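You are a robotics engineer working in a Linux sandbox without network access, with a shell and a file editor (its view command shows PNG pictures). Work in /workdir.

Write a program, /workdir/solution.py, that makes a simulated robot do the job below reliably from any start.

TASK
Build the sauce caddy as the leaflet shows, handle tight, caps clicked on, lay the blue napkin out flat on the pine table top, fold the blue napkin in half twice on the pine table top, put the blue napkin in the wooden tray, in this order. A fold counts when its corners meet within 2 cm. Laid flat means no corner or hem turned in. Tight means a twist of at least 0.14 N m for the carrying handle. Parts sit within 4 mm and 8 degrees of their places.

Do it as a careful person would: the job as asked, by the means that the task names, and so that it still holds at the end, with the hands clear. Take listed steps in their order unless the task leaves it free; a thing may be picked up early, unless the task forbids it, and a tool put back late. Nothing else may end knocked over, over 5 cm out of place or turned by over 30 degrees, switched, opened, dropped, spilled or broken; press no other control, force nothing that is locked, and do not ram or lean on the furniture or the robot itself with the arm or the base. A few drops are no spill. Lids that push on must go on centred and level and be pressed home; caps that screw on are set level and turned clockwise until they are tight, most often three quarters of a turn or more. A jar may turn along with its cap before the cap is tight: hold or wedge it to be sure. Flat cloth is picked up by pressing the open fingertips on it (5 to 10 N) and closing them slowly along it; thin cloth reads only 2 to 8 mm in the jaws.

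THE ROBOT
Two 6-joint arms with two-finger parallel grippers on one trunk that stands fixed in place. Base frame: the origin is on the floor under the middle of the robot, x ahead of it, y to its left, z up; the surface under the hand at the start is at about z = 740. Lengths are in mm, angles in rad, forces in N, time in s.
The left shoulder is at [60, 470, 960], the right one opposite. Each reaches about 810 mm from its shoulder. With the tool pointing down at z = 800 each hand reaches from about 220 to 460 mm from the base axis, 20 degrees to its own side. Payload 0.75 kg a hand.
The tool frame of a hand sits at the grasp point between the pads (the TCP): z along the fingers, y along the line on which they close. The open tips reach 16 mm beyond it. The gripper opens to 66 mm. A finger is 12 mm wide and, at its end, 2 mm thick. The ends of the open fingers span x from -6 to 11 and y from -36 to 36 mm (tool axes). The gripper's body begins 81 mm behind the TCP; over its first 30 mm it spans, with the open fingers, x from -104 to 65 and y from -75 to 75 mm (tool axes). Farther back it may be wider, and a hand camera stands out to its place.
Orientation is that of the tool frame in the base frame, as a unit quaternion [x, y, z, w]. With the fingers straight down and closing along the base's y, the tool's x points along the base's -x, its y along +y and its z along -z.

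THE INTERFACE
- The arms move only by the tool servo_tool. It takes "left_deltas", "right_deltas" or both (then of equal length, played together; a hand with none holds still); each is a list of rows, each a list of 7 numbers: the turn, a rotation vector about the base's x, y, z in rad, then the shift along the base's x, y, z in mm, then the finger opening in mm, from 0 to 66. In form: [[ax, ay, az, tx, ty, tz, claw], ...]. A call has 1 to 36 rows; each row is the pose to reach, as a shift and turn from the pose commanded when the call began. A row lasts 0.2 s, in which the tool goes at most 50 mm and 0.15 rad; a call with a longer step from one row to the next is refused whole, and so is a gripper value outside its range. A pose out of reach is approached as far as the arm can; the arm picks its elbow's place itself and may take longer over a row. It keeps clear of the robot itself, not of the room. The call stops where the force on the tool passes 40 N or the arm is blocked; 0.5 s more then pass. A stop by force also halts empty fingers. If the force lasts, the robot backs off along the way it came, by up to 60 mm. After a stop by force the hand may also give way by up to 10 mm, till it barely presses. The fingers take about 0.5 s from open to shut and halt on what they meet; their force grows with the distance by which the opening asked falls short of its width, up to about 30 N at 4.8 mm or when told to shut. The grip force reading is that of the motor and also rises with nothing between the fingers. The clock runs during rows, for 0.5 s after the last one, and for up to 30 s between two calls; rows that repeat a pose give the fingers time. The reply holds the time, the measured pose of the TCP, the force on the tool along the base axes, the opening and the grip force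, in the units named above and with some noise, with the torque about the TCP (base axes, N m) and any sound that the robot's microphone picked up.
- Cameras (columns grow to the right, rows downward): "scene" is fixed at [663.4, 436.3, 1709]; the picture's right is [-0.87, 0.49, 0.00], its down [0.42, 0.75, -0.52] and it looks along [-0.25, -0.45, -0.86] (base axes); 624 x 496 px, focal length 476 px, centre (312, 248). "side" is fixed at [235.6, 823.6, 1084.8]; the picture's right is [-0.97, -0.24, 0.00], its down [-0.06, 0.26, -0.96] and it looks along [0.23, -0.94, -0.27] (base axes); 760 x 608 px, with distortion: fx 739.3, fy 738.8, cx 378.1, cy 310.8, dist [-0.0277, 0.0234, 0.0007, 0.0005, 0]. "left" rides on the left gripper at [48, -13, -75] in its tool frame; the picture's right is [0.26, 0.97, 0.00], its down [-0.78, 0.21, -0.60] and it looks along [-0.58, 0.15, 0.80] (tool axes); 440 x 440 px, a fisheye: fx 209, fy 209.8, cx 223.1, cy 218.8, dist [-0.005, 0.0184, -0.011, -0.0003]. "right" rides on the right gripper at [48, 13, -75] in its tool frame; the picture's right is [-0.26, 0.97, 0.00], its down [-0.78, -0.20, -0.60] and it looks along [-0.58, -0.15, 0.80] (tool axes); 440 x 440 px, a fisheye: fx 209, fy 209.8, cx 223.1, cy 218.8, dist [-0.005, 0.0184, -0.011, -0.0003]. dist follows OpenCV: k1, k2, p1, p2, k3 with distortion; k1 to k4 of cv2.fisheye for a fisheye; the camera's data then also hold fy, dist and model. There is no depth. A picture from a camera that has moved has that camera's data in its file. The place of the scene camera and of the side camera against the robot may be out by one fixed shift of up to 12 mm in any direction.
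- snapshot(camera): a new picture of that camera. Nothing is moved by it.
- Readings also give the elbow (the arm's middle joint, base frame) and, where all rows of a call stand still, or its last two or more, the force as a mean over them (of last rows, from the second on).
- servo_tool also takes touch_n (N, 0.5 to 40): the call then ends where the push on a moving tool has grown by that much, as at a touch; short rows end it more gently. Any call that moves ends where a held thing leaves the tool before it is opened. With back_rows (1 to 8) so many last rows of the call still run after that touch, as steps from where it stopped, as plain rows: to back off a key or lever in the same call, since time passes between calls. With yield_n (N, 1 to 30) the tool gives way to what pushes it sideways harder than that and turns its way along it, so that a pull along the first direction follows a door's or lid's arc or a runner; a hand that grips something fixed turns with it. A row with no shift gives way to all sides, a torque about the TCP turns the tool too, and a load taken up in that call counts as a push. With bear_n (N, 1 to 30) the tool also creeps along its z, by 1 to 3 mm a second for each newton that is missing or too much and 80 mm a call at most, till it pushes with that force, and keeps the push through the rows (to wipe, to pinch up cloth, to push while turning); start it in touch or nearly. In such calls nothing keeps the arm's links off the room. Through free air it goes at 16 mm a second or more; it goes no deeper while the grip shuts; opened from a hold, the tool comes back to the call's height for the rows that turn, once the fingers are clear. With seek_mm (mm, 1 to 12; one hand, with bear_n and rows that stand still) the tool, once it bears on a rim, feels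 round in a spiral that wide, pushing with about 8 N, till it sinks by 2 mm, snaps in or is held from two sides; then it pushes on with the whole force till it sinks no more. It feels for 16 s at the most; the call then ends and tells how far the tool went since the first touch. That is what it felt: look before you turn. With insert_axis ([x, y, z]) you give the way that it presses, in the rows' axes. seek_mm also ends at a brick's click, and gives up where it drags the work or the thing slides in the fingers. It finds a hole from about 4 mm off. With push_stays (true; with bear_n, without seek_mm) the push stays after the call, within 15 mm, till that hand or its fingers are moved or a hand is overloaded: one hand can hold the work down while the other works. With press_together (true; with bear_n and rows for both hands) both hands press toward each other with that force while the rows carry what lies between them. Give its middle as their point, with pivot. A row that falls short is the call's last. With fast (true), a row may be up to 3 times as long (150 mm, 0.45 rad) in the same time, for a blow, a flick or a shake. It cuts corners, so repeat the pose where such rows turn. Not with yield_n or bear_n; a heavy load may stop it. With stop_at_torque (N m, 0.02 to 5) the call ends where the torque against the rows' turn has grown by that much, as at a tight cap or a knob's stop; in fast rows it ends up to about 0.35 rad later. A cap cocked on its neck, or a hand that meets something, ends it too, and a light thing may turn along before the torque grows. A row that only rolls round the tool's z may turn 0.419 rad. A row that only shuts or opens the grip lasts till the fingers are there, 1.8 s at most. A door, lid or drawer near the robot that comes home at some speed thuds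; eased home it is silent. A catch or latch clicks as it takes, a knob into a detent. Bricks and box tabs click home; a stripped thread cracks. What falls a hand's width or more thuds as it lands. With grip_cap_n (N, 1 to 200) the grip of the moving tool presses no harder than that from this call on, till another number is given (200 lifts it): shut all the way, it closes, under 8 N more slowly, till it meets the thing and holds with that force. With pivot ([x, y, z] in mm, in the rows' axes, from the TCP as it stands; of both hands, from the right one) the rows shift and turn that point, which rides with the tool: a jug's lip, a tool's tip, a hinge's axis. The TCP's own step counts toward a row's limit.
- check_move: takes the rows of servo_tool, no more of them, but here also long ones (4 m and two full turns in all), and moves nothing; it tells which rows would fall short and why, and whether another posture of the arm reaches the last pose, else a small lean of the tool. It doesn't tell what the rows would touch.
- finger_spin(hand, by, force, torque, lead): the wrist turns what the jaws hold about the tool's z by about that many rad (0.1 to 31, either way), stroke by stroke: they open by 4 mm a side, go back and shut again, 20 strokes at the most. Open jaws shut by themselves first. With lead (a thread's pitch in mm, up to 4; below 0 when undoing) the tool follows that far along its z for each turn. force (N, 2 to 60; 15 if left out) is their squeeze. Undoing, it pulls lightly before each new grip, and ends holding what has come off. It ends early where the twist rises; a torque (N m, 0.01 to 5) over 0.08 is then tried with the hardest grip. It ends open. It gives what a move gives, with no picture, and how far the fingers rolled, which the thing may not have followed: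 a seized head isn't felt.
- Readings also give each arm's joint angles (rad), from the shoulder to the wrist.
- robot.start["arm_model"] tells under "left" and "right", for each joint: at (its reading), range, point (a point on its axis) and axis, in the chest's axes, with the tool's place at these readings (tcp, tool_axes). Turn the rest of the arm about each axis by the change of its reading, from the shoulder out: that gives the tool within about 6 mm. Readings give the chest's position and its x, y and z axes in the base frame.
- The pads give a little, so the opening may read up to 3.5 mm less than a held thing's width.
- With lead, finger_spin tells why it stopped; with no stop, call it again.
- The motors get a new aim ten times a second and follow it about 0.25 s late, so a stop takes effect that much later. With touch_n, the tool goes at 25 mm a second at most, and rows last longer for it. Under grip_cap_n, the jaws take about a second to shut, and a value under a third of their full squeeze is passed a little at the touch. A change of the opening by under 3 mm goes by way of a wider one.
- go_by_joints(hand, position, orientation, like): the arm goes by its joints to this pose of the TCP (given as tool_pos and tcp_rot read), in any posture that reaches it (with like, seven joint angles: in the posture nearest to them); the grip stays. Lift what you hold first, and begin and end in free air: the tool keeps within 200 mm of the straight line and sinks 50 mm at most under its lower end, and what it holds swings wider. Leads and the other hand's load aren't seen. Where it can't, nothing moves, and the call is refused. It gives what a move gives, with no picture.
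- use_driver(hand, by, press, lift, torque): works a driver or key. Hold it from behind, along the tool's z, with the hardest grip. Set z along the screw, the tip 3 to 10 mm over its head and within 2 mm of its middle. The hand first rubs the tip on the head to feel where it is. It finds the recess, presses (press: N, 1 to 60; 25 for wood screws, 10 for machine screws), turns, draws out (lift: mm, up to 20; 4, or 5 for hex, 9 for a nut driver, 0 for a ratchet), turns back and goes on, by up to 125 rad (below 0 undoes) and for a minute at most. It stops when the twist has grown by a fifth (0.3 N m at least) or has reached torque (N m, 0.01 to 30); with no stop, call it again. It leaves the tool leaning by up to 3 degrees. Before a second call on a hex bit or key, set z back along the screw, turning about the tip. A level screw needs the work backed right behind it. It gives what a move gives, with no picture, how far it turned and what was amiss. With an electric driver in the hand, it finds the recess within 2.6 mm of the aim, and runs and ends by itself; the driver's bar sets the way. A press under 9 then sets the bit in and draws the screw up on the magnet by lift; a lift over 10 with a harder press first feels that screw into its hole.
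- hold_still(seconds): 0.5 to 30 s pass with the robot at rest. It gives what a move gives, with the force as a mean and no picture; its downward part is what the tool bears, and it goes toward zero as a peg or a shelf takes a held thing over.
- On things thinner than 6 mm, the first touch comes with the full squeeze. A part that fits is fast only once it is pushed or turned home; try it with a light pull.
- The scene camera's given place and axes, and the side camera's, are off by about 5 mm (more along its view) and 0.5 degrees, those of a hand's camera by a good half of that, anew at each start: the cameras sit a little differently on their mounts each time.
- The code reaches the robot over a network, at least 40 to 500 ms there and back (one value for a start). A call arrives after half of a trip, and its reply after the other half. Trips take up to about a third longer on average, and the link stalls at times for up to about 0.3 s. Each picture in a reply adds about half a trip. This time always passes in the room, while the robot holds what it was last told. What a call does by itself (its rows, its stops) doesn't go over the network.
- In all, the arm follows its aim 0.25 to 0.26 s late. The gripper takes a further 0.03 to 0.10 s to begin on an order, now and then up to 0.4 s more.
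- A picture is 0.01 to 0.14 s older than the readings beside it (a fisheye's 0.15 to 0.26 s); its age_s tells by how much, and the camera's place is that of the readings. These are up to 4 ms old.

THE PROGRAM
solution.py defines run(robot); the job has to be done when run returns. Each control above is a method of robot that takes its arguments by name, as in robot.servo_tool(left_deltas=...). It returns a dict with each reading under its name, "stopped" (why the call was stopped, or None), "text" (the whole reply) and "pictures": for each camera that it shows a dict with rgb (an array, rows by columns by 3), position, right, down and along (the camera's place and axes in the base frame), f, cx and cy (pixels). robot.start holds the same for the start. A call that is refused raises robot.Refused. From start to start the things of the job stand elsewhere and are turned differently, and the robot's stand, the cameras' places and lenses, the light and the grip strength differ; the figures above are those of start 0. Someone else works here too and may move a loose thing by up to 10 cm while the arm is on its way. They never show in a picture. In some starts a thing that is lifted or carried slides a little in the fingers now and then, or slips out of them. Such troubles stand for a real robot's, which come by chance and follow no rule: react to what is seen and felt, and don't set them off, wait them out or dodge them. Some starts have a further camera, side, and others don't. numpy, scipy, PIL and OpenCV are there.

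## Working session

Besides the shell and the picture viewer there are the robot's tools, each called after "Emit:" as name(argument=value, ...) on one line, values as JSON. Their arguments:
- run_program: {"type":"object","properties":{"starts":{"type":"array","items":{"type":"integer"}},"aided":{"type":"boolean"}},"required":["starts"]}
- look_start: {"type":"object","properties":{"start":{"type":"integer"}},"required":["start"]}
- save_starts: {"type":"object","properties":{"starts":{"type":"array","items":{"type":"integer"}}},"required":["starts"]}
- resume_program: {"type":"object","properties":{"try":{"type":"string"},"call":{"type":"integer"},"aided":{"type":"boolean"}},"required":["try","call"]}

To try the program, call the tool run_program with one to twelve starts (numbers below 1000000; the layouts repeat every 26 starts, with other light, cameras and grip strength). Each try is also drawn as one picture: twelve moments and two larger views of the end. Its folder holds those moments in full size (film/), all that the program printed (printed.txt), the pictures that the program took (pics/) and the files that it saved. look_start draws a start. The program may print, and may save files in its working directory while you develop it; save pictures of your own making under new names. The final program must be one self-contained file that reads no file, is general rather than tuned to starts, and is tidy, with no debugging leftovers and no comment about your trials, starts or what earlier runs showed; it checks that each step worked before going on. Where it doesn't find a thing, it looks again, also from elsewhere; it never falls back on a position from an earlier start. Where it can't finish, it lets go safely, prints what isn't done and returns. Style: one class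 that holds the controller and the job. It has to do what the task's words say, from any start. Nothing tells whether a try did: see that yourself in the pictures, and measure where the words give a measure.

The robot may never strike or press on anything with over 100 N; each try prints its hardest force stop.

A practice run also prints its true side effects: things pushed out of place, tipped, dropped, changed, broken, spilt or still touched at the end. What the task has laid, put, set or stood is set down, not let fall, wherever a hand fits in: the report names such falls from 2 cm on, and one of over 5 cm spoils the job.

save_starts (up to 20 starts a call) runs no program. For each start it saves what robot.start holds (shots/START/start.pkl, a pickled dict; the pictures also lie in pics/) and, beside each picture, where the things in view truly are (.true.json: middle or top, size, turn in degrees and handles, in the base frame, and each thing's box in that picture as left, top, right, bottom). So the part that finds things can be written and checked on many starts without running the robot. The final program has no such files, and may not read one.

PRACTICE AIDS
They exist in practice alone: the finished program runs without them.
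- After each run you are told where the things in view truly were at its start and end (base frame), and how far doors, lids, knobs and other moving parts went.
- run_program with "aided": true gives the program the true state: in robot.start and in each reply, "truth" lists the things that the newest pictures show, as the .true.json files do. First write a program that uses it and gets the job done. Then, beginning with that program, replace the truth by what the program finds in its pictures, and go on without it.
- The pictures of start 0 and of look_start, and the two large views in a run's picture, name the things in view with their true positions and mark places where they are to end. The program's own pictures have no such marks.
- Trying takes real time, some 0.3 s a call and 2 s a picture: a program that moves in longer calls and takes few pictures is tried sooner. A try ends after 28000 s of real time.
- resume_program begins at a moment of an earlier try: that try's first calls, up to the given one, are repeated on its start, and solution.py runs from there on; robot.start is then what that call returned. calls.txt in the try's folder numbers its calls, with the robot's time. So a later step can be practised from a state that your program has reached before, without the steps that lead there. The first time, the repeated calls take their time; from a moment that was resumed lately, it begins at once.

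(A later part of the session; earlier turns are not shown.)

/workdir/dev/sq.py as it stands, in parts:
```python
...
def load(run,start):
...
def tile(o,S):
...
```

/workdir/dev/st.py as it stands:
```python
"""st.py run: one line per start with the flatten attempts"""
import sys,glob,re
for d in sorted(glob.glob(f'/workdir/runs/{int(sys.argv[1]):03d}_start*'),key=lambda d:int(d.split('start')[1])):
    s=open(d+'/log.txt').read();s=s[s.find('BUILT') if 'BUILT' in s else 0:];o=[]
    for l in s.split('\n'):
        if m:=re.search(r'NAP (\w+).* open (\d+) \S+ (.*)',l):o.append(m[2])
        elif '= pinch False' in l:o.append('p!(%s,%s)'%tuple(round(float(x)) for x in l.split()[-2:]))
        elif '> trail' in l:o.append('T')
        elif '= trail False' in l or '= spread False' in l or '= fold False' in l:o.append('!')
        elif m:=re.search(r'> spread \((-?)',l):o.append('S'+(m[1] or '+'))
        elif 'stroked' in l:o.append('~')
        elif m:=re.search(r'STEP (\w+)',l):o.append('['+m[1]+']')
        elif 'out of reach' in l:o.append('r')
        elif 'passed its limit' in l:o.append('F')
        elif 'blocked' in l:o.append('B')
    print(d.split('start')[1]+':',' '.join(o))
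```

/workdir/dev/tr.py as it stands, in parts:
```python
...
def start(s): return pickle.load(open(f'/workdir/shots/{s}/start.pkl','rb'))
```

Emit:
run_program(starts=[8,34,60,86,112,138,164,190,216,242,268,294], aided=true)

```text
start 8: the program ran to its end; ended at 421 s after 213 calls; force stops 0; side effects: none; picture: runs/053_start8/film.png
truly, at the start (base frame, mm): sauce caddy middle [387.0, 189.0, 760.0], turned 14.0 degrees; red squeeze bottle middle [521.0, 262.0, 787.0], turned -5.0 degrees; yellow squeeze bottle middle [565.0, 385.0, 787.0], turned -21.0 degrees; green squeeze bottle middle [473.0, 333.0, 787.0], turned -176.0 degrees; salt shaker middle [587.0, -340.0, 778.0], turned 22.0 degrees; carrying handle middle [523.0, -261.0, 811.0], turned -173.0 degrees; red nozzle cap middle [544.0, 456.0, 756.0], turned 23.0 degrees; yellow nozzle cap middle [427.0, 426.0, 756.0], turned -20.0 degrees; green nozzle cap middle [573.0, -16.0, 756.0], turned -116.0 degrees; blue napkin middle [447.0, -52.0, 761.0], its own corners [[450.0, -18.0, 741.0], [419.0, -131.0, 742.0], [411.0, -1.0, 741.0], [507.0, 41.0, 740.0]], 19% lying open; pine table top top [590.0, 0.0, 740.0], turned 90.0 degrees; tray top [377.0, -354.0, 745.0], turned -91.0 degrees; wooden tray middle [377.0, -354.0, 751.0], turned -91.0 degrees
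truly, at the end (base frame, mm): sauce caddy middle [387.0, 189.0, 760.0], turned 14.0 degrees; red squeeze bottle middle [521.0, 262.0, 787.0], turned -5.0 degrees; yellow squeeze bottle middle [565.0, 385.0, 787.0], turned -21.0 degrees; green squeeze bottle middle [473.0, 333.0, 787.0], turned -176.0 degrees; salt shaker middle [587.0, -340.0, 778.0], turned 22.0 degrees; carrying handle middle [523.0, -261.0, 811.0], turned -173.0 degrees; red nozzle cap middle [544.0, 456.0, 756.0], turned 23.0 degrees; yellow nozzle cap middle [427.0, 426.0, 756.0], turned -20.0 degrees; green nozzle cap middle [554.0, -627.0, 756.0], turned -98.0 degrees; blue napkin middle [328.0, -55.0, 737.0], its own corners [[516.0, -110.0, 749.0], [367.0, 74.0, 741.0], [220.0, -8.0, 640.0], [279.0, -253.0, 745.0]], 78% lying open; pine table top top [590.0, 0.0, 740.0], turned 90.0 degrees; tray top [378.0, -364.0, 745.0], turned -90.0 degrees; wooden tray middle [378.0, -364.0, 751.0], turned -90.0 degrees; leaflet middle [765.0, 45.0, 873.0], turned -82.0 degrees

start 34: the program ran to its end; ended at 456 s after 221 calls; force stops 0; side effects: none; picture: runs/053_start34/film.png
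truly, at the start (base frame, mm): sauce caddy middle [387.0, 189.0, 760.0], turned 14.0 degrees; red squeeze bottle middle [521.0, 262.0, 787.0], turned -5.0 degrees; yellow squeeze bottle middle [565.0, 385.0, 787.0], turned -21.0 degrees; green squeeze bottle middle [473.0, 333.0, 787.0], turned -176.0 degrees; salt shaker middle [587.0, -340.0, 778.0], turned 22.0 degrees; carrying handle middle [523.0, -261.0, 811.0], turned -173.0 degrees; red nozzle cap middle [544.0, 456.0, 756.0], turned 23.0 degrees; yellow nozzle cap middle [427.0, 426.0, 756.0], turned -20.0 degrees; green nozzle cap middle [573.0, -16.0, 756.0], turned -116.0 degrees; blue napkin middle [447.0, -52.0, 761.0], its own corners [[450.0, -18.0, 741.0], [419.0, -131.0, 742.0], [411.0, -1.0, 741.0], [507.0, 41.0, 740.0]], 19% lying open; pine table top top [590.0, 0.0, 740.0], turned 90.0 degrees; tray top [377.0, -354.0, 745.0], turned -91.0 degrees; wooden tray middle [377.0, -354.0, 751.0], turned -91.0 degrees; leaflet middle [765.0, 45.0, 873.0], turned -82.0 degrees
truly, at the end (base frame, mm): sauce caddy middle [387.0, 189.0, 760.0], turned 14.0 degrees; red squeeze bottle middle [521.0, 262.0, 787.0], turned -5.0 degrees; yellow squeeze bottle middle [565.0, 385.0, 787.0], turned -21.0 degrees; green squeeze bottle middle [473.0, 333.0, 787.0], turned -176.0 degrees; salt shaker middle [587.0, -340.0, 778.0], turned 22.0 degrees; carrying handle middle [524.0, -261.0, 811.0], turned -174.0 degrees; red nozzle cap middle [544.0, 456.0, 756.0], turned 23.0 degrees; yellow nozzle cap middle [427.0, 426.0, 756.0], turned -20.0 degrees; green nozzle cap middle [557.0, -628.0, 756.0], turned -98.0 degrees; blue napkin middle [408.0, -73.0, 760.0], its own corners [[334.0, -81.0, 753.0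], [383.0, -203.0, 756.0], [388.0, -3.0, 746.0], [488.0, 76.0, 741.0]], 35% lying open; pine table top top [590.0, 0.0, 740.0], turned 90.0 degrees; tray top [385.0, -71.0, 745.0], turned -71.0 degrees; wooden tray middle [385.0, -71.0, 751.0], turned -71.0 degrees; leaflet middle [765.0, 45.0, 873.0], turned -82.0 degrees

start 60: the program ran to its end; ended at 476 s after 226 calls; force stops 1, the hardest at 54 N; side effects: none; picture: runs/053_start60/film.png
truly, at the start (base frame, mm): sauce caddy middle [387.0, 189.0, 760.0], turned 14.0 degrees; red squeeze bottle middle [521.0, 262.0, 787.0], turned -5.0 degrees; yellow squeeze bottle middle [565.0, 385.0, 787.0], turned -21.0 degrees; green squeeze bottle middle [473.0, 333.0, 787.0], turned -176.0 degrees; salt shaker middle [587.0, -340.0, 778.0], turned 22.0 degrees; carrying handle middle [523.0, -261.0, 811.0], turned -173.0 degrees; red nozzle cap middle [544.0, 456.0, 756.0], turned 23.0 degrees; yellow nozzle cap middle [427.0, 426.0, 756.0], turned -20.0 degrees; green nozzle cap middle [573.0, -16.0, 756.0], turned -116.0 degrees; blue napkin middle [447.0, -52.0, 761.0], its own corners [[450.0, -18.0, 741.0], [419.0, -131.0, 742.0], [411.0, -1.0, 741.0], [507.0, 41.0, 740.0]], 19% lying open; pine table top top [590.0, 0.0, 740.0], turned 90.0 degrees; tray top [377.0, -354.0, 745.0], turned -91.0 degrees; wooden tray middle [377.0, -354.0, 751.0], turned -91.0 degrees
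truly, at the end (base frame, mm): sauce caddy middle [386.0, 219.0, 760.0], turned 14.0 degrees; red squeeze bottle middle [521.0, 262.0, 787.0], turned -5.0 degrees; yellow squeeze bottle middle [565.0, 385.0, 787.0], turned -21.0 degrees; green squeeze bottle middle [473.0, 333.0, 787.0], turned -176.0 degrees; salt shaker middle [587.0, -340.0, 778.0], turned 22.0 degrees; carrying handle middle [523.0, -261.0, 811.0], turned -173.0 degrees; red nozzle cap middle [544.0, 456.0, 756.0], turned 23.0 degrees; yellow nozzle cap middle [427.0, 426.0, 756.0], turned -20.0 degrees; green nozzle cap middle [555.0, -626.0, 756.0], turned -98.0 degrees; blue napkin middle [401.0, -50.0, 749.0], its own corners [[370.0, -236.0, 764.0], [353.0, 31.0, 760.0], [424.0, 133.0, 745.0], [347.0, -74.0, 741.0]], 39% lying open; pine table top top [590.0, 0.0, 740.0], turned 90.0 degrees; tray top [377.0, -354.0, 745.0], turned -91.0 degrees; wooden tray middle [377.0, -354.0, 751.0], turned -91.0 degrees; leaflet middle [765.0, 45.0, 873.0], turned -82.0 degrees

start 86: the program ran to its end; ended at 375 s after 176 calls; force stops 0; side effects: none; picture: runs/053_start86/film.png
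truly, at the start (base frame, mm): sauce caddy middle [387.0, 189.0, 760.0], turned 14.0 degrees; red squeeze bottle middle [521.0, 262.0, 787.0], turned -5.0 degrees; yellow squeeze bottle middle [565.0, 385.0, 787.0], turned -21.0 degrees; green squeeze bottle middle [473.0, 333.0, 787.0], turned -176.0 degrees; salt shaker middle [587.0, -340.0, 778.0], turned 22.0 degrees; carrying handle middle [523.0, -261.0, 811.0], turned -173.0 degrees; red nozzle cap middle [544.0, 456.0, 756.0], turned 23.0 degrees; yellow nozzle cap middle [427.0, 426.0, 756.0], turned -20.0 degrees; green nozzle cap middle [573.0, -16.0, 756.0], turned -116.0 degrees; blue napkin middle [447.0, -52.0, 761.0], its own corners [[450.0, -18.0, 741.0], [419.0, -131.0, 742.0], [411.0, -1.0, 741.0], [507.0, 41.0, 740.0]], 19% lying open; pine table top top [590.0, 0.0, 740.0], turned 90.0 degrees; tray top [377.0, -354.0, 745.0], turned -91.0 degrees; wooden tray middle [377.0, -354.0, 751.0], turned -91.0 degrees
truly, at the end (base frame, mm): sauce caddy middle [387.0, 189.0, 760.0], turned 14.0 degrees; red squeeze bottle middle [521.0, 262.0, 787.0], turned -5.0 degrees; yellow squeeze bottle middle [565.0, 385.0, 787.0], turned -21.0 degrees; green squeeze bottle middle [473.0, 333.0, 787.0], turned -176.0 degrees; salt shaker middle [587.0, -340.0, 778.0], turned 22.0 degrees; carrying handle middle [523.0, -261.0, 811.0], turned -173.0 degrees; red nozzle cap middle [544.0, 456.0, 756.0], turned 23.0 degrees; yellow nozzle cap middle [427.0, 426.0, 756.0], turned -20.0 degrees; green nozzle cap middle [557.0, -627.0, 756.0], turned -98.0 degrees; blue napkin middle [508.0, -21.0, 756.0], its own corners [[469.0, 5.0, 741.0], [471.0, -113.0, 742.0], [491.0, 59.0, 741.0], [607.0, 23.0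, 741.0]], 26% lying open; pine table top top [590.0, 0.0, 740.0], turned 90.0 degrees; tray top [377.0, -354.0, 745.0], turned -91.0 degrees; wooden tray middle [377.0, -354.0, 751.0], turned -91.0 degrees; leaflet middle [765.0, 45.0, 873.0], turned -82.0 degrees

start 112: the program ran to its end; ended at 489 s after 204 calls; force stops 2, the hardest at 60 N; side effects: none; picture: runs/053_start112/film.png
truly, at the start (base frame, mm): sauce caddy middle [387.0, 189.0, 760.0], turned 14.0 degrees; red squeeze bottle middle [521.0, 262.0, 787.0], turned -5.0 degrees; yellow squeeze bottle middle [565.0, 385.0, 787.0], turned -21.0 degrees; green squeeze bottle middle [473.0, 333.0, 787.0], turned -176.0 degrees; salt shaker middle [587.0, -340.0, 778.0], turned 22.0 degrees; carrying handle middle [523.0, -261.0, 811.0], turned -173.0 degrees; red nozzle cap middle [544.0, 456.0, 756.0], turned 23.0 degrees; yellow nozzle cap middle [427.0, 426.0, 756.0], turned -20.0 degrees; green nozzle cap middle [573.0, -16.0, 756.0], turned -116.0 degrees; blue napkin middle [447.0, -52.0, 761.0], its own corners [[450.0, -18.0, 741.0], [419.0, -131.0, 742.0], [411.0, -1.0, 741.0], [507.0, 41.0, 740.0]], 19% lying open; pine table top top [590.0, 0.0, 740.0], turned 90.0 degrees; tray top [377.0, -354.0, 745.0], turned -91.0 degrees; wooden tray middle [377.0, -354.0, 751.0], turned -91.0 degrees
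truly, at the end (base frame, mm): sauce caddy middle [387.0, 189.0, 760.0], turned 14.0 degrees; red squeeze bottle middle [521.0, 262.0, 787.0], turned -5.0 degrees; yellow squeeze bottle middle [565.0, 385.0, 787.0], turned -21.0 degrees; green squeeze bottle middle [473.0, 333.0, 787.0], turned -176.0 degrees; salt shaker middle [587.0, -340.0, 778.0], turned 22.0 degrees; carrying handle middle [523.0, -261.0, 811.0], turned -173.0 degrees; red nozzle cap middle [544.0, 456.0, 756.0], turned 23.0 degrees; yellow nozzle cap middle [427.0, 426.0, 756.0], turned -20.0 degrees; green nozzle cap middle [555.0, -627.0, 756.0], turned -98.0 degrees; blue napkin middle [399.0, -55.0, 752.0], its own corners [[404.0, -210.0, 746.0], [380.0, -42.0, 741.0], [403.0, 123.0, 776.0], [369.0, -84.0, 740.0]], 33% lying open; pine table top top [590.0, 0.0, 740.0], turned 90.0 degrees; tray top [377.0, -354.0, 745.0], turned -91.0 degrees; wooden tray middle [377.0, -354.0, 751.0], turned -91.0 degrees; leaflet middle [765.0, 45.0, 873.0], turned -82.0 degrees

start 138: the program ran to its end; ended at 495 s after 238 calls; force stops 0; side effects: none; picture: runs/053_start138/film.png
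truly, at the start (base frame, mm): sauce caddy middle [387.0, 189.0, 760.0], turned 14.0 degrees; red squeeze bottle middle [521.0, 262.0, 787.0], turned -5.0 degrees; yellow squeeze bottle middle [565.0, 385.0, 787.0], turned -21.0 degrees; green squeeze bottle middle [473.0, 333.0, 787.0], turned -176.0 degrees; salt shaker middle [587.0, -340.0, 778.0], turned 22.0 degrees; carrying handle middle [523.0, -261.0, 811.0], turned -173.0 degrees; red nozzle cap middle [544.0, 456.0, 756.0], turned 23.0 degrees; yellow nozzle cap middle [427.0, 426.0, 756.0], turned -20.0 degrees; green nozzle cap middle [573.0, -16.0, 756.0], turned -116.0 degrees; blue napkin middle [447.0, -52.0, 761.0], its own corners [[450.0, -18.0, 741.0], [419.0, -131.0, 742.0], [411.0, -1.0, 741.0], [507.0, 41.0, 740.0]], 19% lying open; pine table top top [590.0, 0.0, 740.0], turned 90.0 degrees; tray top [377.0, -354.0, 745.0], turned -91.0 degrees; wooden tray middle [377.0, -354.0, 751.0], turned -91.0 degrees
truly, at the end (base frame, mm): sauce caddy middle [387.0, 189.0, 760.0], turned 14.0 degrees; red squeeze bottle middle [521.0, 262.0, 787.0], turned -5.0 degrees; yellow squeeze bottle middle [565.0, 385.0, 787.0], turned -21.0 degrees; green squeeze bottle middle [473.0, 333.0, 787.0], turned -176.0 degrees; salt shaker middle [587.0, -340.0, 778.0], turned 22.0 degrees; carrying handle middle [638.0, -186.0, 754.0], turned 78.0 degrees; yellow nozzle cap middle [427.0, 426.0, 756.0], turned -20.0 degrees; green nozzle cap middle [556.0, -627.0, 756.0], turned -99.0 degrees; blue napkin middle [415.0, -70.0, 741.0], its own corners [[263.0, 73.0, 742.0], [551.0, 76.0, 748.0], [562.0, -211.0, 742.0], [278.0, -214.0, 741.0]], 98% lying open; pine table top top [590.0, 0.0, 740.0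], turned 90.0 degrees; tray top [377.0, -354.0, 745.0], turned -91.0 degrees; wooden tray middle [377.0, -354.0, 751.0], turned -91.0 degrees; leaflet middle [765.0, 45.0, 873.0], turned -82.0 degrees

start 164: the program ran to its end; ended at 464 s after 235 calls; force stops 0; side effects: none; picture: runs/053_start164/film.png
truly, at the start (base frame, mm): sauce caddy middle [387.0, 189.0, 760.0], turned 14.0 degrees; red squeeze bottle middle [521.0, 262.0, 787.0], turned -5.0 degrees; yellow squeeze bottle middle [565.0, 385.0, 787.0], turned -21.0 degrees; green squeeze bottle middle [473.0, 333.0, 787.0], turned -176.0 degrees; salt shaker middle [587.0, -340.0, 778.0], turned 22.0 degrees; carrying handle middle [523.0, -261.0, 811.0], turned -173.0 degrees; red nozzle cap middle [544.0, 456.0, 756.0], turned 23.0 degrees; yellow nozzle cap middle [427.0, 426.0, 756.0], turned -20.0 degrees; green nozzle cap middle [573.0, -16.0, 756.0], turned -116.0 degrees; blue napkin middle [447.0, -52.0, 761.0], its own corners [[450.0, -18.0, 741.0], [419.0, -131.0, 742.0], [411.0, -1.0, 741.0], [507.0, 41.0, 740.0]], 19% lying open; pine table top top [590.0, 0.0, 740.0], turned 90.0 degrees; tray top [377.0, -354.0, 745.0], turned -91.0 degrees; wooden tray middle [377.0, -354.0, 751.0], turned -91.0 degrees
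truly, at the end (base frame, mm): sauce caddy middle [387.0, 189.0, 760.0], turned 14.0 degrees; red squeeze bottle middle [521.0, 262.0, 787.0], turned -5.0 degrees; yellow squeeze bottle middle [565.0, 385.0, 787.0], turned -21.0 degrees; green squeeze bottle middle [473.0, 333.0, 787.0], turned -176.0 degrees; salt shaker middle [589.0, -340.0, 778.0], turned 21.0 degrees; carrying handle middle [559.0, -337.0, 754.0], turned 9.0 degrees; red nozzle cap middle [544.0, 456.0, 756.0], turned 23.0 degrees; yellow nozzle cap middle [427.0, 426.0, 756.0], turned -20.0 degrees; green nozzle cap middle [556.0, -626.0, 756.0], turned -96.0 degrees; blue napkin middle [414.0, -76.0, 741.0], its own corners [[266.0, -222.0, 747.0], [275.0, 68.0, 741.0], [566.0, 70.0, 741.0], [526.0, -179.0, 741.0]], 98% lying open; pine table top top [590.0, 0.0, 740.0], turned 90.0 degrees; tray top [377.0, -354.0, 745.0], turned -91.0 degrees; wooden tray middle [377.0, -354.0, 751.0], turned -91.0 degrees; leaflet middle [765.0, 45.0, 873.0], turned -82.0 degrees

start 190: the program ran to its end; ended at 335 s after 178 calls; force stops 0; side effects: none; picture: runs/053_start190/film.png
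truly, at the start (base frame, mm): sauce caddy middle [387.0, 189.0, 760.0], turned 14.0 degrees; red squeeze bottle middle [521.0, 262.0, 787.0], turned -5.0 degrees; yellow squeeze bottle middle [565.0, 385.0, 787.0], turned -21.0 degrees; green squeeze bottle middle [473.0, 333.0, 787.0], turned -176.0 degrees; salt shaker middle [587.0, -340.0, 778.0], turned 22.0 degrees; carrying handle middle [523.0, -261.0, 811.0], turned -173.0 degrees; red nozzle cap middle [544.0, 456.0, 756.0], turned 23.0 degrees; yellow nozzle cap middle [427.0, 426.0, 756.0], turned -20.0 degrees; green nozzle cap middle [573.0, -16.0, 756.0], turned -116.0 degrees; blue napkin middle [447.0, -52.0, 761.0], its own corners [[450.0, -18.0, 741.0], [419.0, -131.0, 742.0], [411.0, -1.0, 741.0], [507.0, 41.0, 740.0]], 19% lying open; pine table top top [590.0, 0.0, 740.0], turned 90.0 degrees; tray top [377.0, -354.0, 745.0], turned -91.0 degrees; wooden tray middle [377.0, -354.0, 751.0], turned -91.0 degrees; leaflet middle [765.0, 45.0, 873.0], turned -82.0 degrees
truly, at the end (base frame, mm): sauce caddy middle [387.0, 189.0, 760.0], turned 14.0 degrees; red squeeze bottle middle [521.0, 262.0, 787.0], turned -5.0 degrees; yellow squeeze bottle middle [565.0, 385.0, 787.0], turned -21.0 degrees; green squeeze bottle middle [473.0, 333.0, 787.0], turned -176.0 degrees; salt shaker middle [587.0, -340.0, 778.0], turned 22.0 degrees; carrying handle middle [523.0, -261.0, 811.0], turned -173.0 degrees; red nozzle cap middle [544.0, 456.0, 756.0], turned 23.0 degrees; yellow nozzle cap middle [427.0, 426.0, 756.0], turned -20.0 degrees; green nozzle cap middle [557.0, -628.0, 756.0], turned -98.0 degrees; blue napkin middle [494.0, -22.0, 755.0], its own corners [[453.0, -3.0, 741.0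], [458.0, -116.0, 742.0], [530.0, 45.0, 741.0], [583.0, 29.0, 740.0]], 24% lying open; pine table top top [590.0, 0.0, 740.0], turned 90.0 degrees; tray top [377.0, -354.0, 745.0], turned -91.0 degrees; wooden tray middle [377.0, -354.0, 751.0], turned -91.0 degrees; leaflet middle [765.0, 45.0, 873.0], turned -82.0 degrees

start 216: the program ran to its end; ended at 446 s after 204 calls; force stops 0; side effects: none; picture: runs/053_start216/film.png
truly, at the start (base frame, mm): sauce caddy middle [387.0, 189.0, 760.0], turned 14.0 degrees; red squeeze bottle middle [521.0, 262.0, 787.0], turned -5.0 degrees; yellow squeeze bottle middle [565.0, 385.0, 787.0], turned -21.0 degrees; green squeeze bottle middle [473.0, 333.0, 787.0], turned -176.0 degrees; salt shaker middle [587.0, -340.0, 778.0], turned 22.0 degrees; carrying handle middle [523.0, -261.0, 811.0], turned -173.0 degrees; red nozzle cap middle [544.0, 456.0, 756.0], turned 23.0 degrees; yellow nozzle cap middle [427.0, 426.0, 756.0], turned -20.0 degrees; green nozzle cap middle [573.0, -16.0, 756.0], turned -116.0 degrees; blue napkin middle [447.0, -52.0, 761.0], its own corners [[450.0, -18.0, 741.0], [419.0, -131.0, 742.0], [411.0, -1.0, 741.0], [507.0, 41.0, 740.0]], 19% lying open; pine table top top [590.0, 0.0, 740.0], turned 90.0 degrees; tray top [377.0, -354.0, 745.0], turned -91.0 degrees; wooden tray middle [377.0, -354.0, 751.0], turned -91.0 degrees
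truly, at the end (base frame, mm): sauce caddy middle [387.0, 190.0, 760.0], turned 14.0 degrees; red squeeze bottle middle [521.0, 262.0, 787.0], turned -5.0 degrees; yellow squeeze bottle middle [565.0, 385.0, 787.0], turned -21.0 degrees; green squeeze bottle middle [473.0, 333.0, 787.0], turned -176.0 degrees; salt shaker middle [587.0, -340.0, 778.0], turned 22.0 degrees; carrying handle middle [635.0, -178.0, 754.0], turned 76.0 degrees; red nozzle cap middle [544.0, 456.0, 756.0], turned 23.0 degrees; yellow nozzle cap middle [427.0, 426.0, 756.0], turned -20.0 degrees; green nozzle cap middle [555.0, -626.0, 756.0], turned -95.0 degrees; blue napkin middle [374.0, -49.0, 757.0], its own corners [[405.0, -120.0, 746.0], [380.0, -235.0, 741.0], [378.0, -24.0, 746.0], [340.0, 96.0, 746.0]], 43% lying open; pine table top top [590.0, 0.0, 740.0], turned 90.0 degrees; tray top [405.0, -18.0, 745.0], turned -102.0 degrees; wooden tray middle [405.0, -18.0, 751.0], turned -102.0 degrees; leaflet middle [765.0, 45.0, 873.0], turned -82.0 degrees

start 242: the program ran to its end; ended at 530 s after 237 calls; force stops 3, the hardest at 51 N; side effects: none; picture: runs/053_start242/film.png
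truly, at the start (base frame, mm): sauce caddy middle [387.0, 189.0, 760.0], turned 14.0 degrees; red squeeze bottle middle [521.0, 262.0, 787.0], turned -5.0 degrees; yellow squeeze bottle middle [565.0, 385.0, 787.0], turned -21.0 degrees; green squeeze bottle middle [473.0, 333.0, 787.0], turned -176.0 degrees; salt shaker middle [587.0, -340.0, 778.0], turned 22.0 degrees; carrying handle middle [523.0, -261.0, 811.0], turned -173.0 degrees; red nozzle cap middle [544.0, 456.0, 756.0], turned 23.0 degrees; yellow nozzle cap middle [427.0, 426.0, 756.0], turned -20.0 degrees; green nozzle cap middle [573.0, -16.0, 756.0], turned -116.0 degrees; blue napkin middle [447.0, -52.0, 761.0], its own corners [[450.0, -18.0, 741.0], [419.0, -131.0, 742.0], [411.0, -1.0, 741.0], [507.0, 41.0, 740.0]], 19% lying open; pine table top top [590.0, 0.0, 740.0], turned 90.0 degrees; tray top [377.0, -354.0, 745.0], turned -91.0 degrees; wooden tray middle [377.0, -354.0, 751.0], turned -91.0 degrees
truly, at the end (base frame, mm): sauce caddy middle [358.0, 223.0, 760.0], turned 17.0 degrees; red squeeze bottle middle [521.0, 262.0, 787.0], turned -5.0 degrees; yellow squeeze bottle middle [565.0, 385.0, 787.0], turned -21.0 degrees; green squeeze bottle middle [473.0, 333.0, 787.0], turned -176.0 degrees; salt shaker middle [587.0, -340.0, 778.0], turned 22.0 degrees; carrying handle middle [623.0, -290.0, 754.0], turned 110.0 degrees; red nozzle cap middle [544.0, 456.0, 756.0], turned 23.0 degrees; yellow nozzle cap middle [427.0, 426.0, 756.0], turned -20.0 degrees; green nozzle cap middle [556.0, -628.0, 756.0], turned -98.0 degrees; blue napkin middle [418.0, -60.0, 741.0], its own corners [[557.0, -203.0, 741.0], [270.0, -199.0, 741.0], [282.0, 81.0, 742.0], [560.0, 76.0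, 741.0]], 96% lying open; pine table top top [590.0, 0.0, 740.0], turned 90.0 degrees; tray top [377.0, -354.0, 745.0], turned -91.0 degrees; wooden tray middle [377.0, -354.0, 751.0], turned -91.0 degrees; leaflet middle [765.0, 45.0, 873.0], turned -82.0 degrees

start 268: the program ran to its end; ended at 507 s after 242 calls; force stops 0; side effects: none; picture: runs/053_start268/film.png
truly, at the start (base frame, mm): sauce caddy middle [387.0, 189.0, 760.0], turned 14.0 degrees; red squeeze bottle middle [521.0, 262.0, 787.0], turned -5.0 degrees; yellow squeeze bottle middle [565.0, 385.0, 787.0], turned -21.0 degrees; green squeeze bottle middle [473.0, 333.0, 787.0], turned -176.0 degrees; salt shaker middle [587.0, -340.0, 778.0], turned 22.0 degrees; carrying handle middle [523.0, -261.0, 811.0], turned -173.0 degrees; red nozzle cap middle [544.0, 456.0, 756.0], turned 23.0 degrees; yellow nozzle cap middle [427.0, 426.0, 756.0], turned -20.0 degrees; green nozzle cap middle [573.0, -16.0, 756.0], turned -116.0 degrees; blue napkin middle [447.0, -52.0, 761.0], its own corners [[450.0, -18.0, 741.0], [419.0, -131.0, 742.0], [411.0, -1.0, 741.0], [507.0, 41.0, 740.0]], 19% lying open; pine table top top [590.0, 0.0, 740.0], turned 90.0 degrees; tray top [377.0, -354.0, 745.0], turned -91.0 degrees; wooden tray middle [377.0, -354.0, 751.0], turned -91.0 degrees
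truly, at the end (base frame, mm): sauce caddy middle [387.0, 189.0, 760.0], turned 14.0 degrees; red squeeze bottle middle [521.0, 262.0, 787.0], turned -5.0 degrees; yellow squeeze bottle middle [565.0, 385.0, 787.0], turned -21.0 degrees; green squeeze bottle middle [473.0, 333.0, 787.0], turned -176.0 degrees; salt shaker middle [587.0, -340.0, 778.0], turned 22.0 degrees; carrying handle middle [593.0, -304.0, 754.0], turned -123.0 degrees; red nozzle cap middle [544.0, 456.0, 756.0], turned 23.0 degrees; yellow nozzle cap middle [427.0, 426.0, 756.0], turned -20.0 degrees; green nozzle cap middle [556.0, -627.0, 756.0], turned -99.0 degrees; blue napkin middle [404.0, -71.0, 741.0], its own corners [[260.0, 75.0, 748.0], [542.0, 73.0, 741.0], [550.0, -214.0, 741.0], [256.0, -215.0, 743.0]], 96% lying open; pine table top top [590.0, 0.0, 740.0], turned 90.0 degrees; tray top [377.0, -354.0, 745.0], turned -91.0 degrees; wooden tray middle [377.0, -354.0, 751.0], turned -91.0 degrees; leaflet middle [765.0, 45.0, 873.0], turned -82.0 degrees

start 294: the program ran to its end; ended at 373 s after 189 calls; force stops 0; side effects: none; picture: runs/053_start294/film.png
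truly, at the start (base frame, mm): sauce caddy middle [387.0, 189.0, 760.0], turned 14.0 degrees; red squeeze bottle middle [521.0, 262.0, 787.0], turned -5.0 degrees; yellow squeeze bottle middle [565.0, 385.0, 787.0], turned -21.0 degrees; green squeeze bottle middle [473.0, 333.0, 787.0], turned -176.0 degrees; salt shaker middle [587.0, -340.0, 778.0], turned 22.0 degrees; carrying handle middle [523.0, -261.0, 811.0], turned -173.0 degrees; red nozzle cap middle [544.0, 456.0, 756.0], turned 23.0 degrees; yellow nozzle cap middle [427.0, 426.0, 756.0], turned -20.0 degrees; green nozzle cap middle [573.0, -16.0, 756.0], turned -116.0 degrees; blue napkin middle [447.0, -52.0, 761.0], its own corners [[450.0, -18.0, 741.0], [419.0, -131.0, 742.0], [411.0, -1.0, 741.0], [507.0, 41.0, 740.0]], 19% lying open; pine table top top [590.0, 0.0, 740.0], turned 90.0 degrees; tray top [377.0, -354.0, 745.0], turned -91.0 degrees; wooden tray middle [377.0, -354.0, 751.0], turned -91.0 degrees
truly, at the end (base frame, mm): sauce caddy middle [387.0, 189.0, 760.0], turned 14.0 degrees; red squeeze bottle middle [521.0, 262.0, 787.0], turned -5.0 degrees; yellow squeeze bottle middle [565.0, 385.0, 787.0], turned -21.0 degrees; green squeeze bottle middle [473.0, 333.0, 787.0], turned -176.0 degrees; salt shaker middle [587.0, -340.0, 778.0], turned 22.0 degrees; carrying handle middle [523.0, -261.0, 811.0], turned -173.0 degrees; red nozzle cap middle [544.0, 456.0, 756.0], turned 23.0 degrees; yellow nozzle cap middle [427.0, 426.0, 756.0], turned -20.0 degrees; green nozzle cap middle [555.0, -626.0, 756.0], turned -99.0 degrees; blue napkin middle [399.0, -108.0, 746.0], its own corners [[370.0, 4.0, 742.0], [372.0, 35.0, 742.0], [383.0, -60.0, 745.0], [431.0, -192.0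, 749.0]], 37% lying open; pine table top top [590.0, 0.0, 740.0], turned 90.0 degrees; tray top [377.0, -354.0, 745.0], turned -91.0 degrees; wooden tray middle [377.0, -354.0, 751.0], turned -91.0 degrees; leaflet middle [765.0, 45.0, 873.0], turned -82.0 degrees
```

```bash
cd /workdir/dev; python3 st.py 52; grep -h "END real" ../runs/052_*/log.txt
```

```text
grep: ../runs/052_*/log.txt: No such file or directory
```

```bash
cd /workdir/dev; sed -i "s|print(d.split('start')\[1\]+':'|print(*re.findall(r'VAR (\\\\S+)',open(d+'/log.txt').read())[:1],d.split('start')[1]+':'|" st.py; python3 st.py 53 | sort; grep -h "END real" ../runs/053_*/log.txt | head -3
```

```text
A 112: 19 T 37 T 32 T 30 T 35 T r ! F 39 F p!(0,66) 39 T 40 T 33
A 216: 19 T 37 p!(66,0) 37 p!(66,0) 36 S- 47 p!(0,66) 47 T r ! T r ! r r 23 23 T 40 p!(0,0) 43
A 8: 19 p!(66,0) 21 r r p!(66,0) 21 T 30 p!(66,0) 30 p!(0,2) 31 S+ 62 p!(0,1) 63 S+ 78
B 138: 19 T r ! T r ! r r 22 r 22 T 32 S- 64 S+ 97 S+ 98 S- 98 r p!(0,1) 98 S+ 98
B 242: 19 T r ! F 38 p!(0,2) 39 p!(0,2) 40 F p!(0,2) 40 F S- 58 S+ 97 S+ 97 p!(2,0) 96
B 34: 19 T r ! T r ! r r 38 38 S+ r ! r 34 T 39 T r ! T r ! r r 27 r T 37 T r ! T r ! r 18 18 T 34 p!(0,66) 35
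C 164: 19 T r ! T r ! r r 28 r 28 S+ 61 S- 92 p!(0,0) 92 S+ 97 p!(2,0) 94 S+ 99 S+ 98
C 268: 19 T r ! T r ! r r 24 24 S+ 61 p!(2,0) 63 S- 97 S+ 98 S+ 89 S- 89 S+ 96
C 60: 19 T r 26 26 F S+ 50 p!(1,1) 48 S+ ! T r r ! r 20 T 40 T r ! T r ! r r 22 T 39 p!(0,66) 39
D 190: 19 p!(66,0) 22 r r p!(66,0) 22 r p!(66,0) 22 p!(66,0) 22 p!(66,0) 22 p!(0,66) 23 r r p!(0,0) 23 p!(0,66) 24
D 294: 19 p!(66,0) 23 r r r r r r T 32 p!(0,2) 35 p!(0,66) 36 p!(0,2) 36 p!(66,0) 36 p!(0,66) 37 p!(65,0) 37
D 86: 19 p!(66,0) 22 r r r p!(66,0) 24 r r r r r r p!(66,0) 24 p!(0,66) 25 p!(66,0) 25 r r r r p!(0,66) 26 r r p!(0,66) 26 p!(0,66) 26
204 t488 END real 956 cpu 25
238 t494 END real 1014 cpu 26
235 t464 END real 906 cpu 27
```

```bash
cd /workdir/dev; cat > sm.py <<'E'
"""sm.py run size cols start[:from[:to]] ..."""
import sys,cv2,numpy as np
from sq import load,tile
a=sys.argv;S,C=int(a[2]),int(a[3]);L=[]
for x in a[4:]:
    p=x.split(':');O=load(a[1],p[0])[slice(*(int(v) if v else None for v in (p[1:]+['',''])[:2]))]
    L+=[tile(o,S) for o in O]
    if len(O)>C//2:L+=[L[0]*0]*(-len(L)%C)
L+=[L[0]*0]*(-len(L)%C)
cv2.imwrite('/workdir/v/a.png',np.vstack([np.hstack(L[i:i+C]) for i in range(0,len(L),C)]))
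E
python3 sm.py 53 270 6 138:-6 242:-6 164:-6 268:-6; grep -n -B3 -A3 "out of reach" ../runs/053_start34/log.txt | cut -c1-200 | head -40
```

```text
24-59 t115   settle 1 [-0.2 -1.  -0.3] [-0.1 -0.3  0.1]
25-64 t123 = pinch True gaps 2.1 66.1
26-64 t123 > trail (left)
27:67 t132   < servo_tool {}  ["left hand out of reach, approached as far as the arm can: row 6 (row 6: the arm can't take that pose from this posture; short by 4.0 mm and 0.017 rad)"]
28-67 t132 = trail False gaps 2.1 66.1
29-67 t132 > give_up_hold ()
30-67 t132 > trail (left)
31:68 t136   < servo_tool {}  ['left hand out of reach, approached as far as the arm can: row 16 (row 16: joint 2 at its end (1 is at the shoulder); short by 32.0 mm and 0.0 rad)']
32-68 t136 = trail False gaps 2.1 66.1
33:69 t138   < servo_tool {}  ['left hand out of reach, approached as far as the arm can: row 7 (row 7: joint 2, 5 at its end (1 is at the shoulder); short by 8.0 mm and 0.035 rad)']
34:71 t147   < servo_tool {}  ["left hand out of reach, approached as far as the arm can: row 24 (row 24: the arm can't take that pose from this posture; short by 15.0 mm and 0.07 ra"]
35-74 t147   measure tray [ 380. -354.  740.] d [0.6 0.3 0. ] axis [-0. -0.] share 0.59 [T [377.0, -354.0] z[740.0, 762.0] tilt 0 yaw -91.0]
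36-74 t147 NAP view [[371, -110, 741], [355, -103, 741], [488, -135, 741], [459, -254, 764]] open 38 786.0 [('10', 17)]
37-74 t147    area 178 [(409, -297, 84, 4), (448, -248, 160, 9), (486, -138, 90, 3), (405, -88, 153, 12), (278, -72, 146, 5), (233, -113, 60, 13)]
--
48-84 t163   settle 1 [-1.1  0.1  0.8] [ 0.2 -0.1  0.1]
49-89 t171 = pinch True gaps 2.3 2.1
50-89 t171 > spread (1)
51:91 t176   < servo_tool {}  ["right hand out of reach, approached as far as the arm can: row 5 (row 5: the arm can't take that pose from this posture; short by 3.0 mm and 0.017 rad"]
52-91 t176 = spread False
53-91 t176 > give_up_hold ()
54:96 t188   < servo_tool {}  ["right hand out of reach, approached as far as the arm can: row 4 (row 4: the arm can't take that pose from this posture; short by 27.0 mm and 0.105 ra"]
55-99 t188   measure tray [ 379.6 -351.1  740. ] d [-0.3  2.9  0. ] axis [-0. -0.] share 0.60 [T [377.0, -351.0] z[740.0, 762.0] tilt 0 yaw -90.0]
56-99 t188 NAP view [[318, -118, 741], [327, -83, 743], [481, -241, 749], [458, -237, 750]] open 34 781.0 [('10', 36), ('32', 23)]
57-99 t188    area 172 [(367, -291, 79, 5), (420, -282, 70, 12), (472, -225, 86, 5), (412, -120, 129, 5), (329, -39, 97, 3), (268, -82, 135, 5), (307, -234, 145, 9), (315, -251, 35, 5)]
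--
77-125 t252   settle 2 [ 0.9 -0.8  0.9] [-0.3 -0.2 -0. ]
78-130 t260 = pinch True gaps 1.5 65.7
79-130 t260 > trail (left)
80:133 t269   < servo_tool {}  ["left hand out of reach, approached as far as the arm can: row 6 (row 6: the arm can't take that pose from this posture; short by 4.0 mm and 0.035 rad)"]
81-133 t269 = trail False gaps 1.9 65.7
82-133 t269 > give_up_hold ()
83-133 t269 > trail (left)
84:134 t272   < servo_tool {}  ['left hand out of reach, approached as far as the arm can: row 10 (row 10: joint 2 at its end (1 is at the shoulder); short by 7.0 mm and 0.07 rad)']
85-134 t272 = trail False gaps 1.9 65.7
86:135 t274   < servo_tool {}  ['left hand out of reach, approached as far as the arm can: row 6 (row 6: joint 2 at its end (1 is at the shoulder); short by 8.0 mm and 0.052 rad)']
87:137 t282   < servo_tool {}  ["left hand out of reach, approached as far as the arm can: row 16 (row 16: the arm can't take that pose from this posture; short by 32.0 mm and 0.14 ra"]
88-140 t282   measure tray [ 379.7 -353.2  740. ] d [ 1.2 -1.9  0. ] axis [-0.  0.] share 0.70 [T [377.0, -353.0] z[740.0, 762.0] tilt 0 yaw -90.0]
89-140 t282 NAP view [[392, -140, 741], [395, -226, 741], [378, -167, 741], [410, -29, 761]] open 27 794.0 [('20', 30), ('21', 61)]
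90-140 t282    area 146 [(417, -251, 108, 7), (453, -228, 143, 4), (466, -170, 349, 115), (401, -22, 83, 8), (364, -15, 114, 5), (304, -195, 117, 3), (332, -220, 143, 3)]
```

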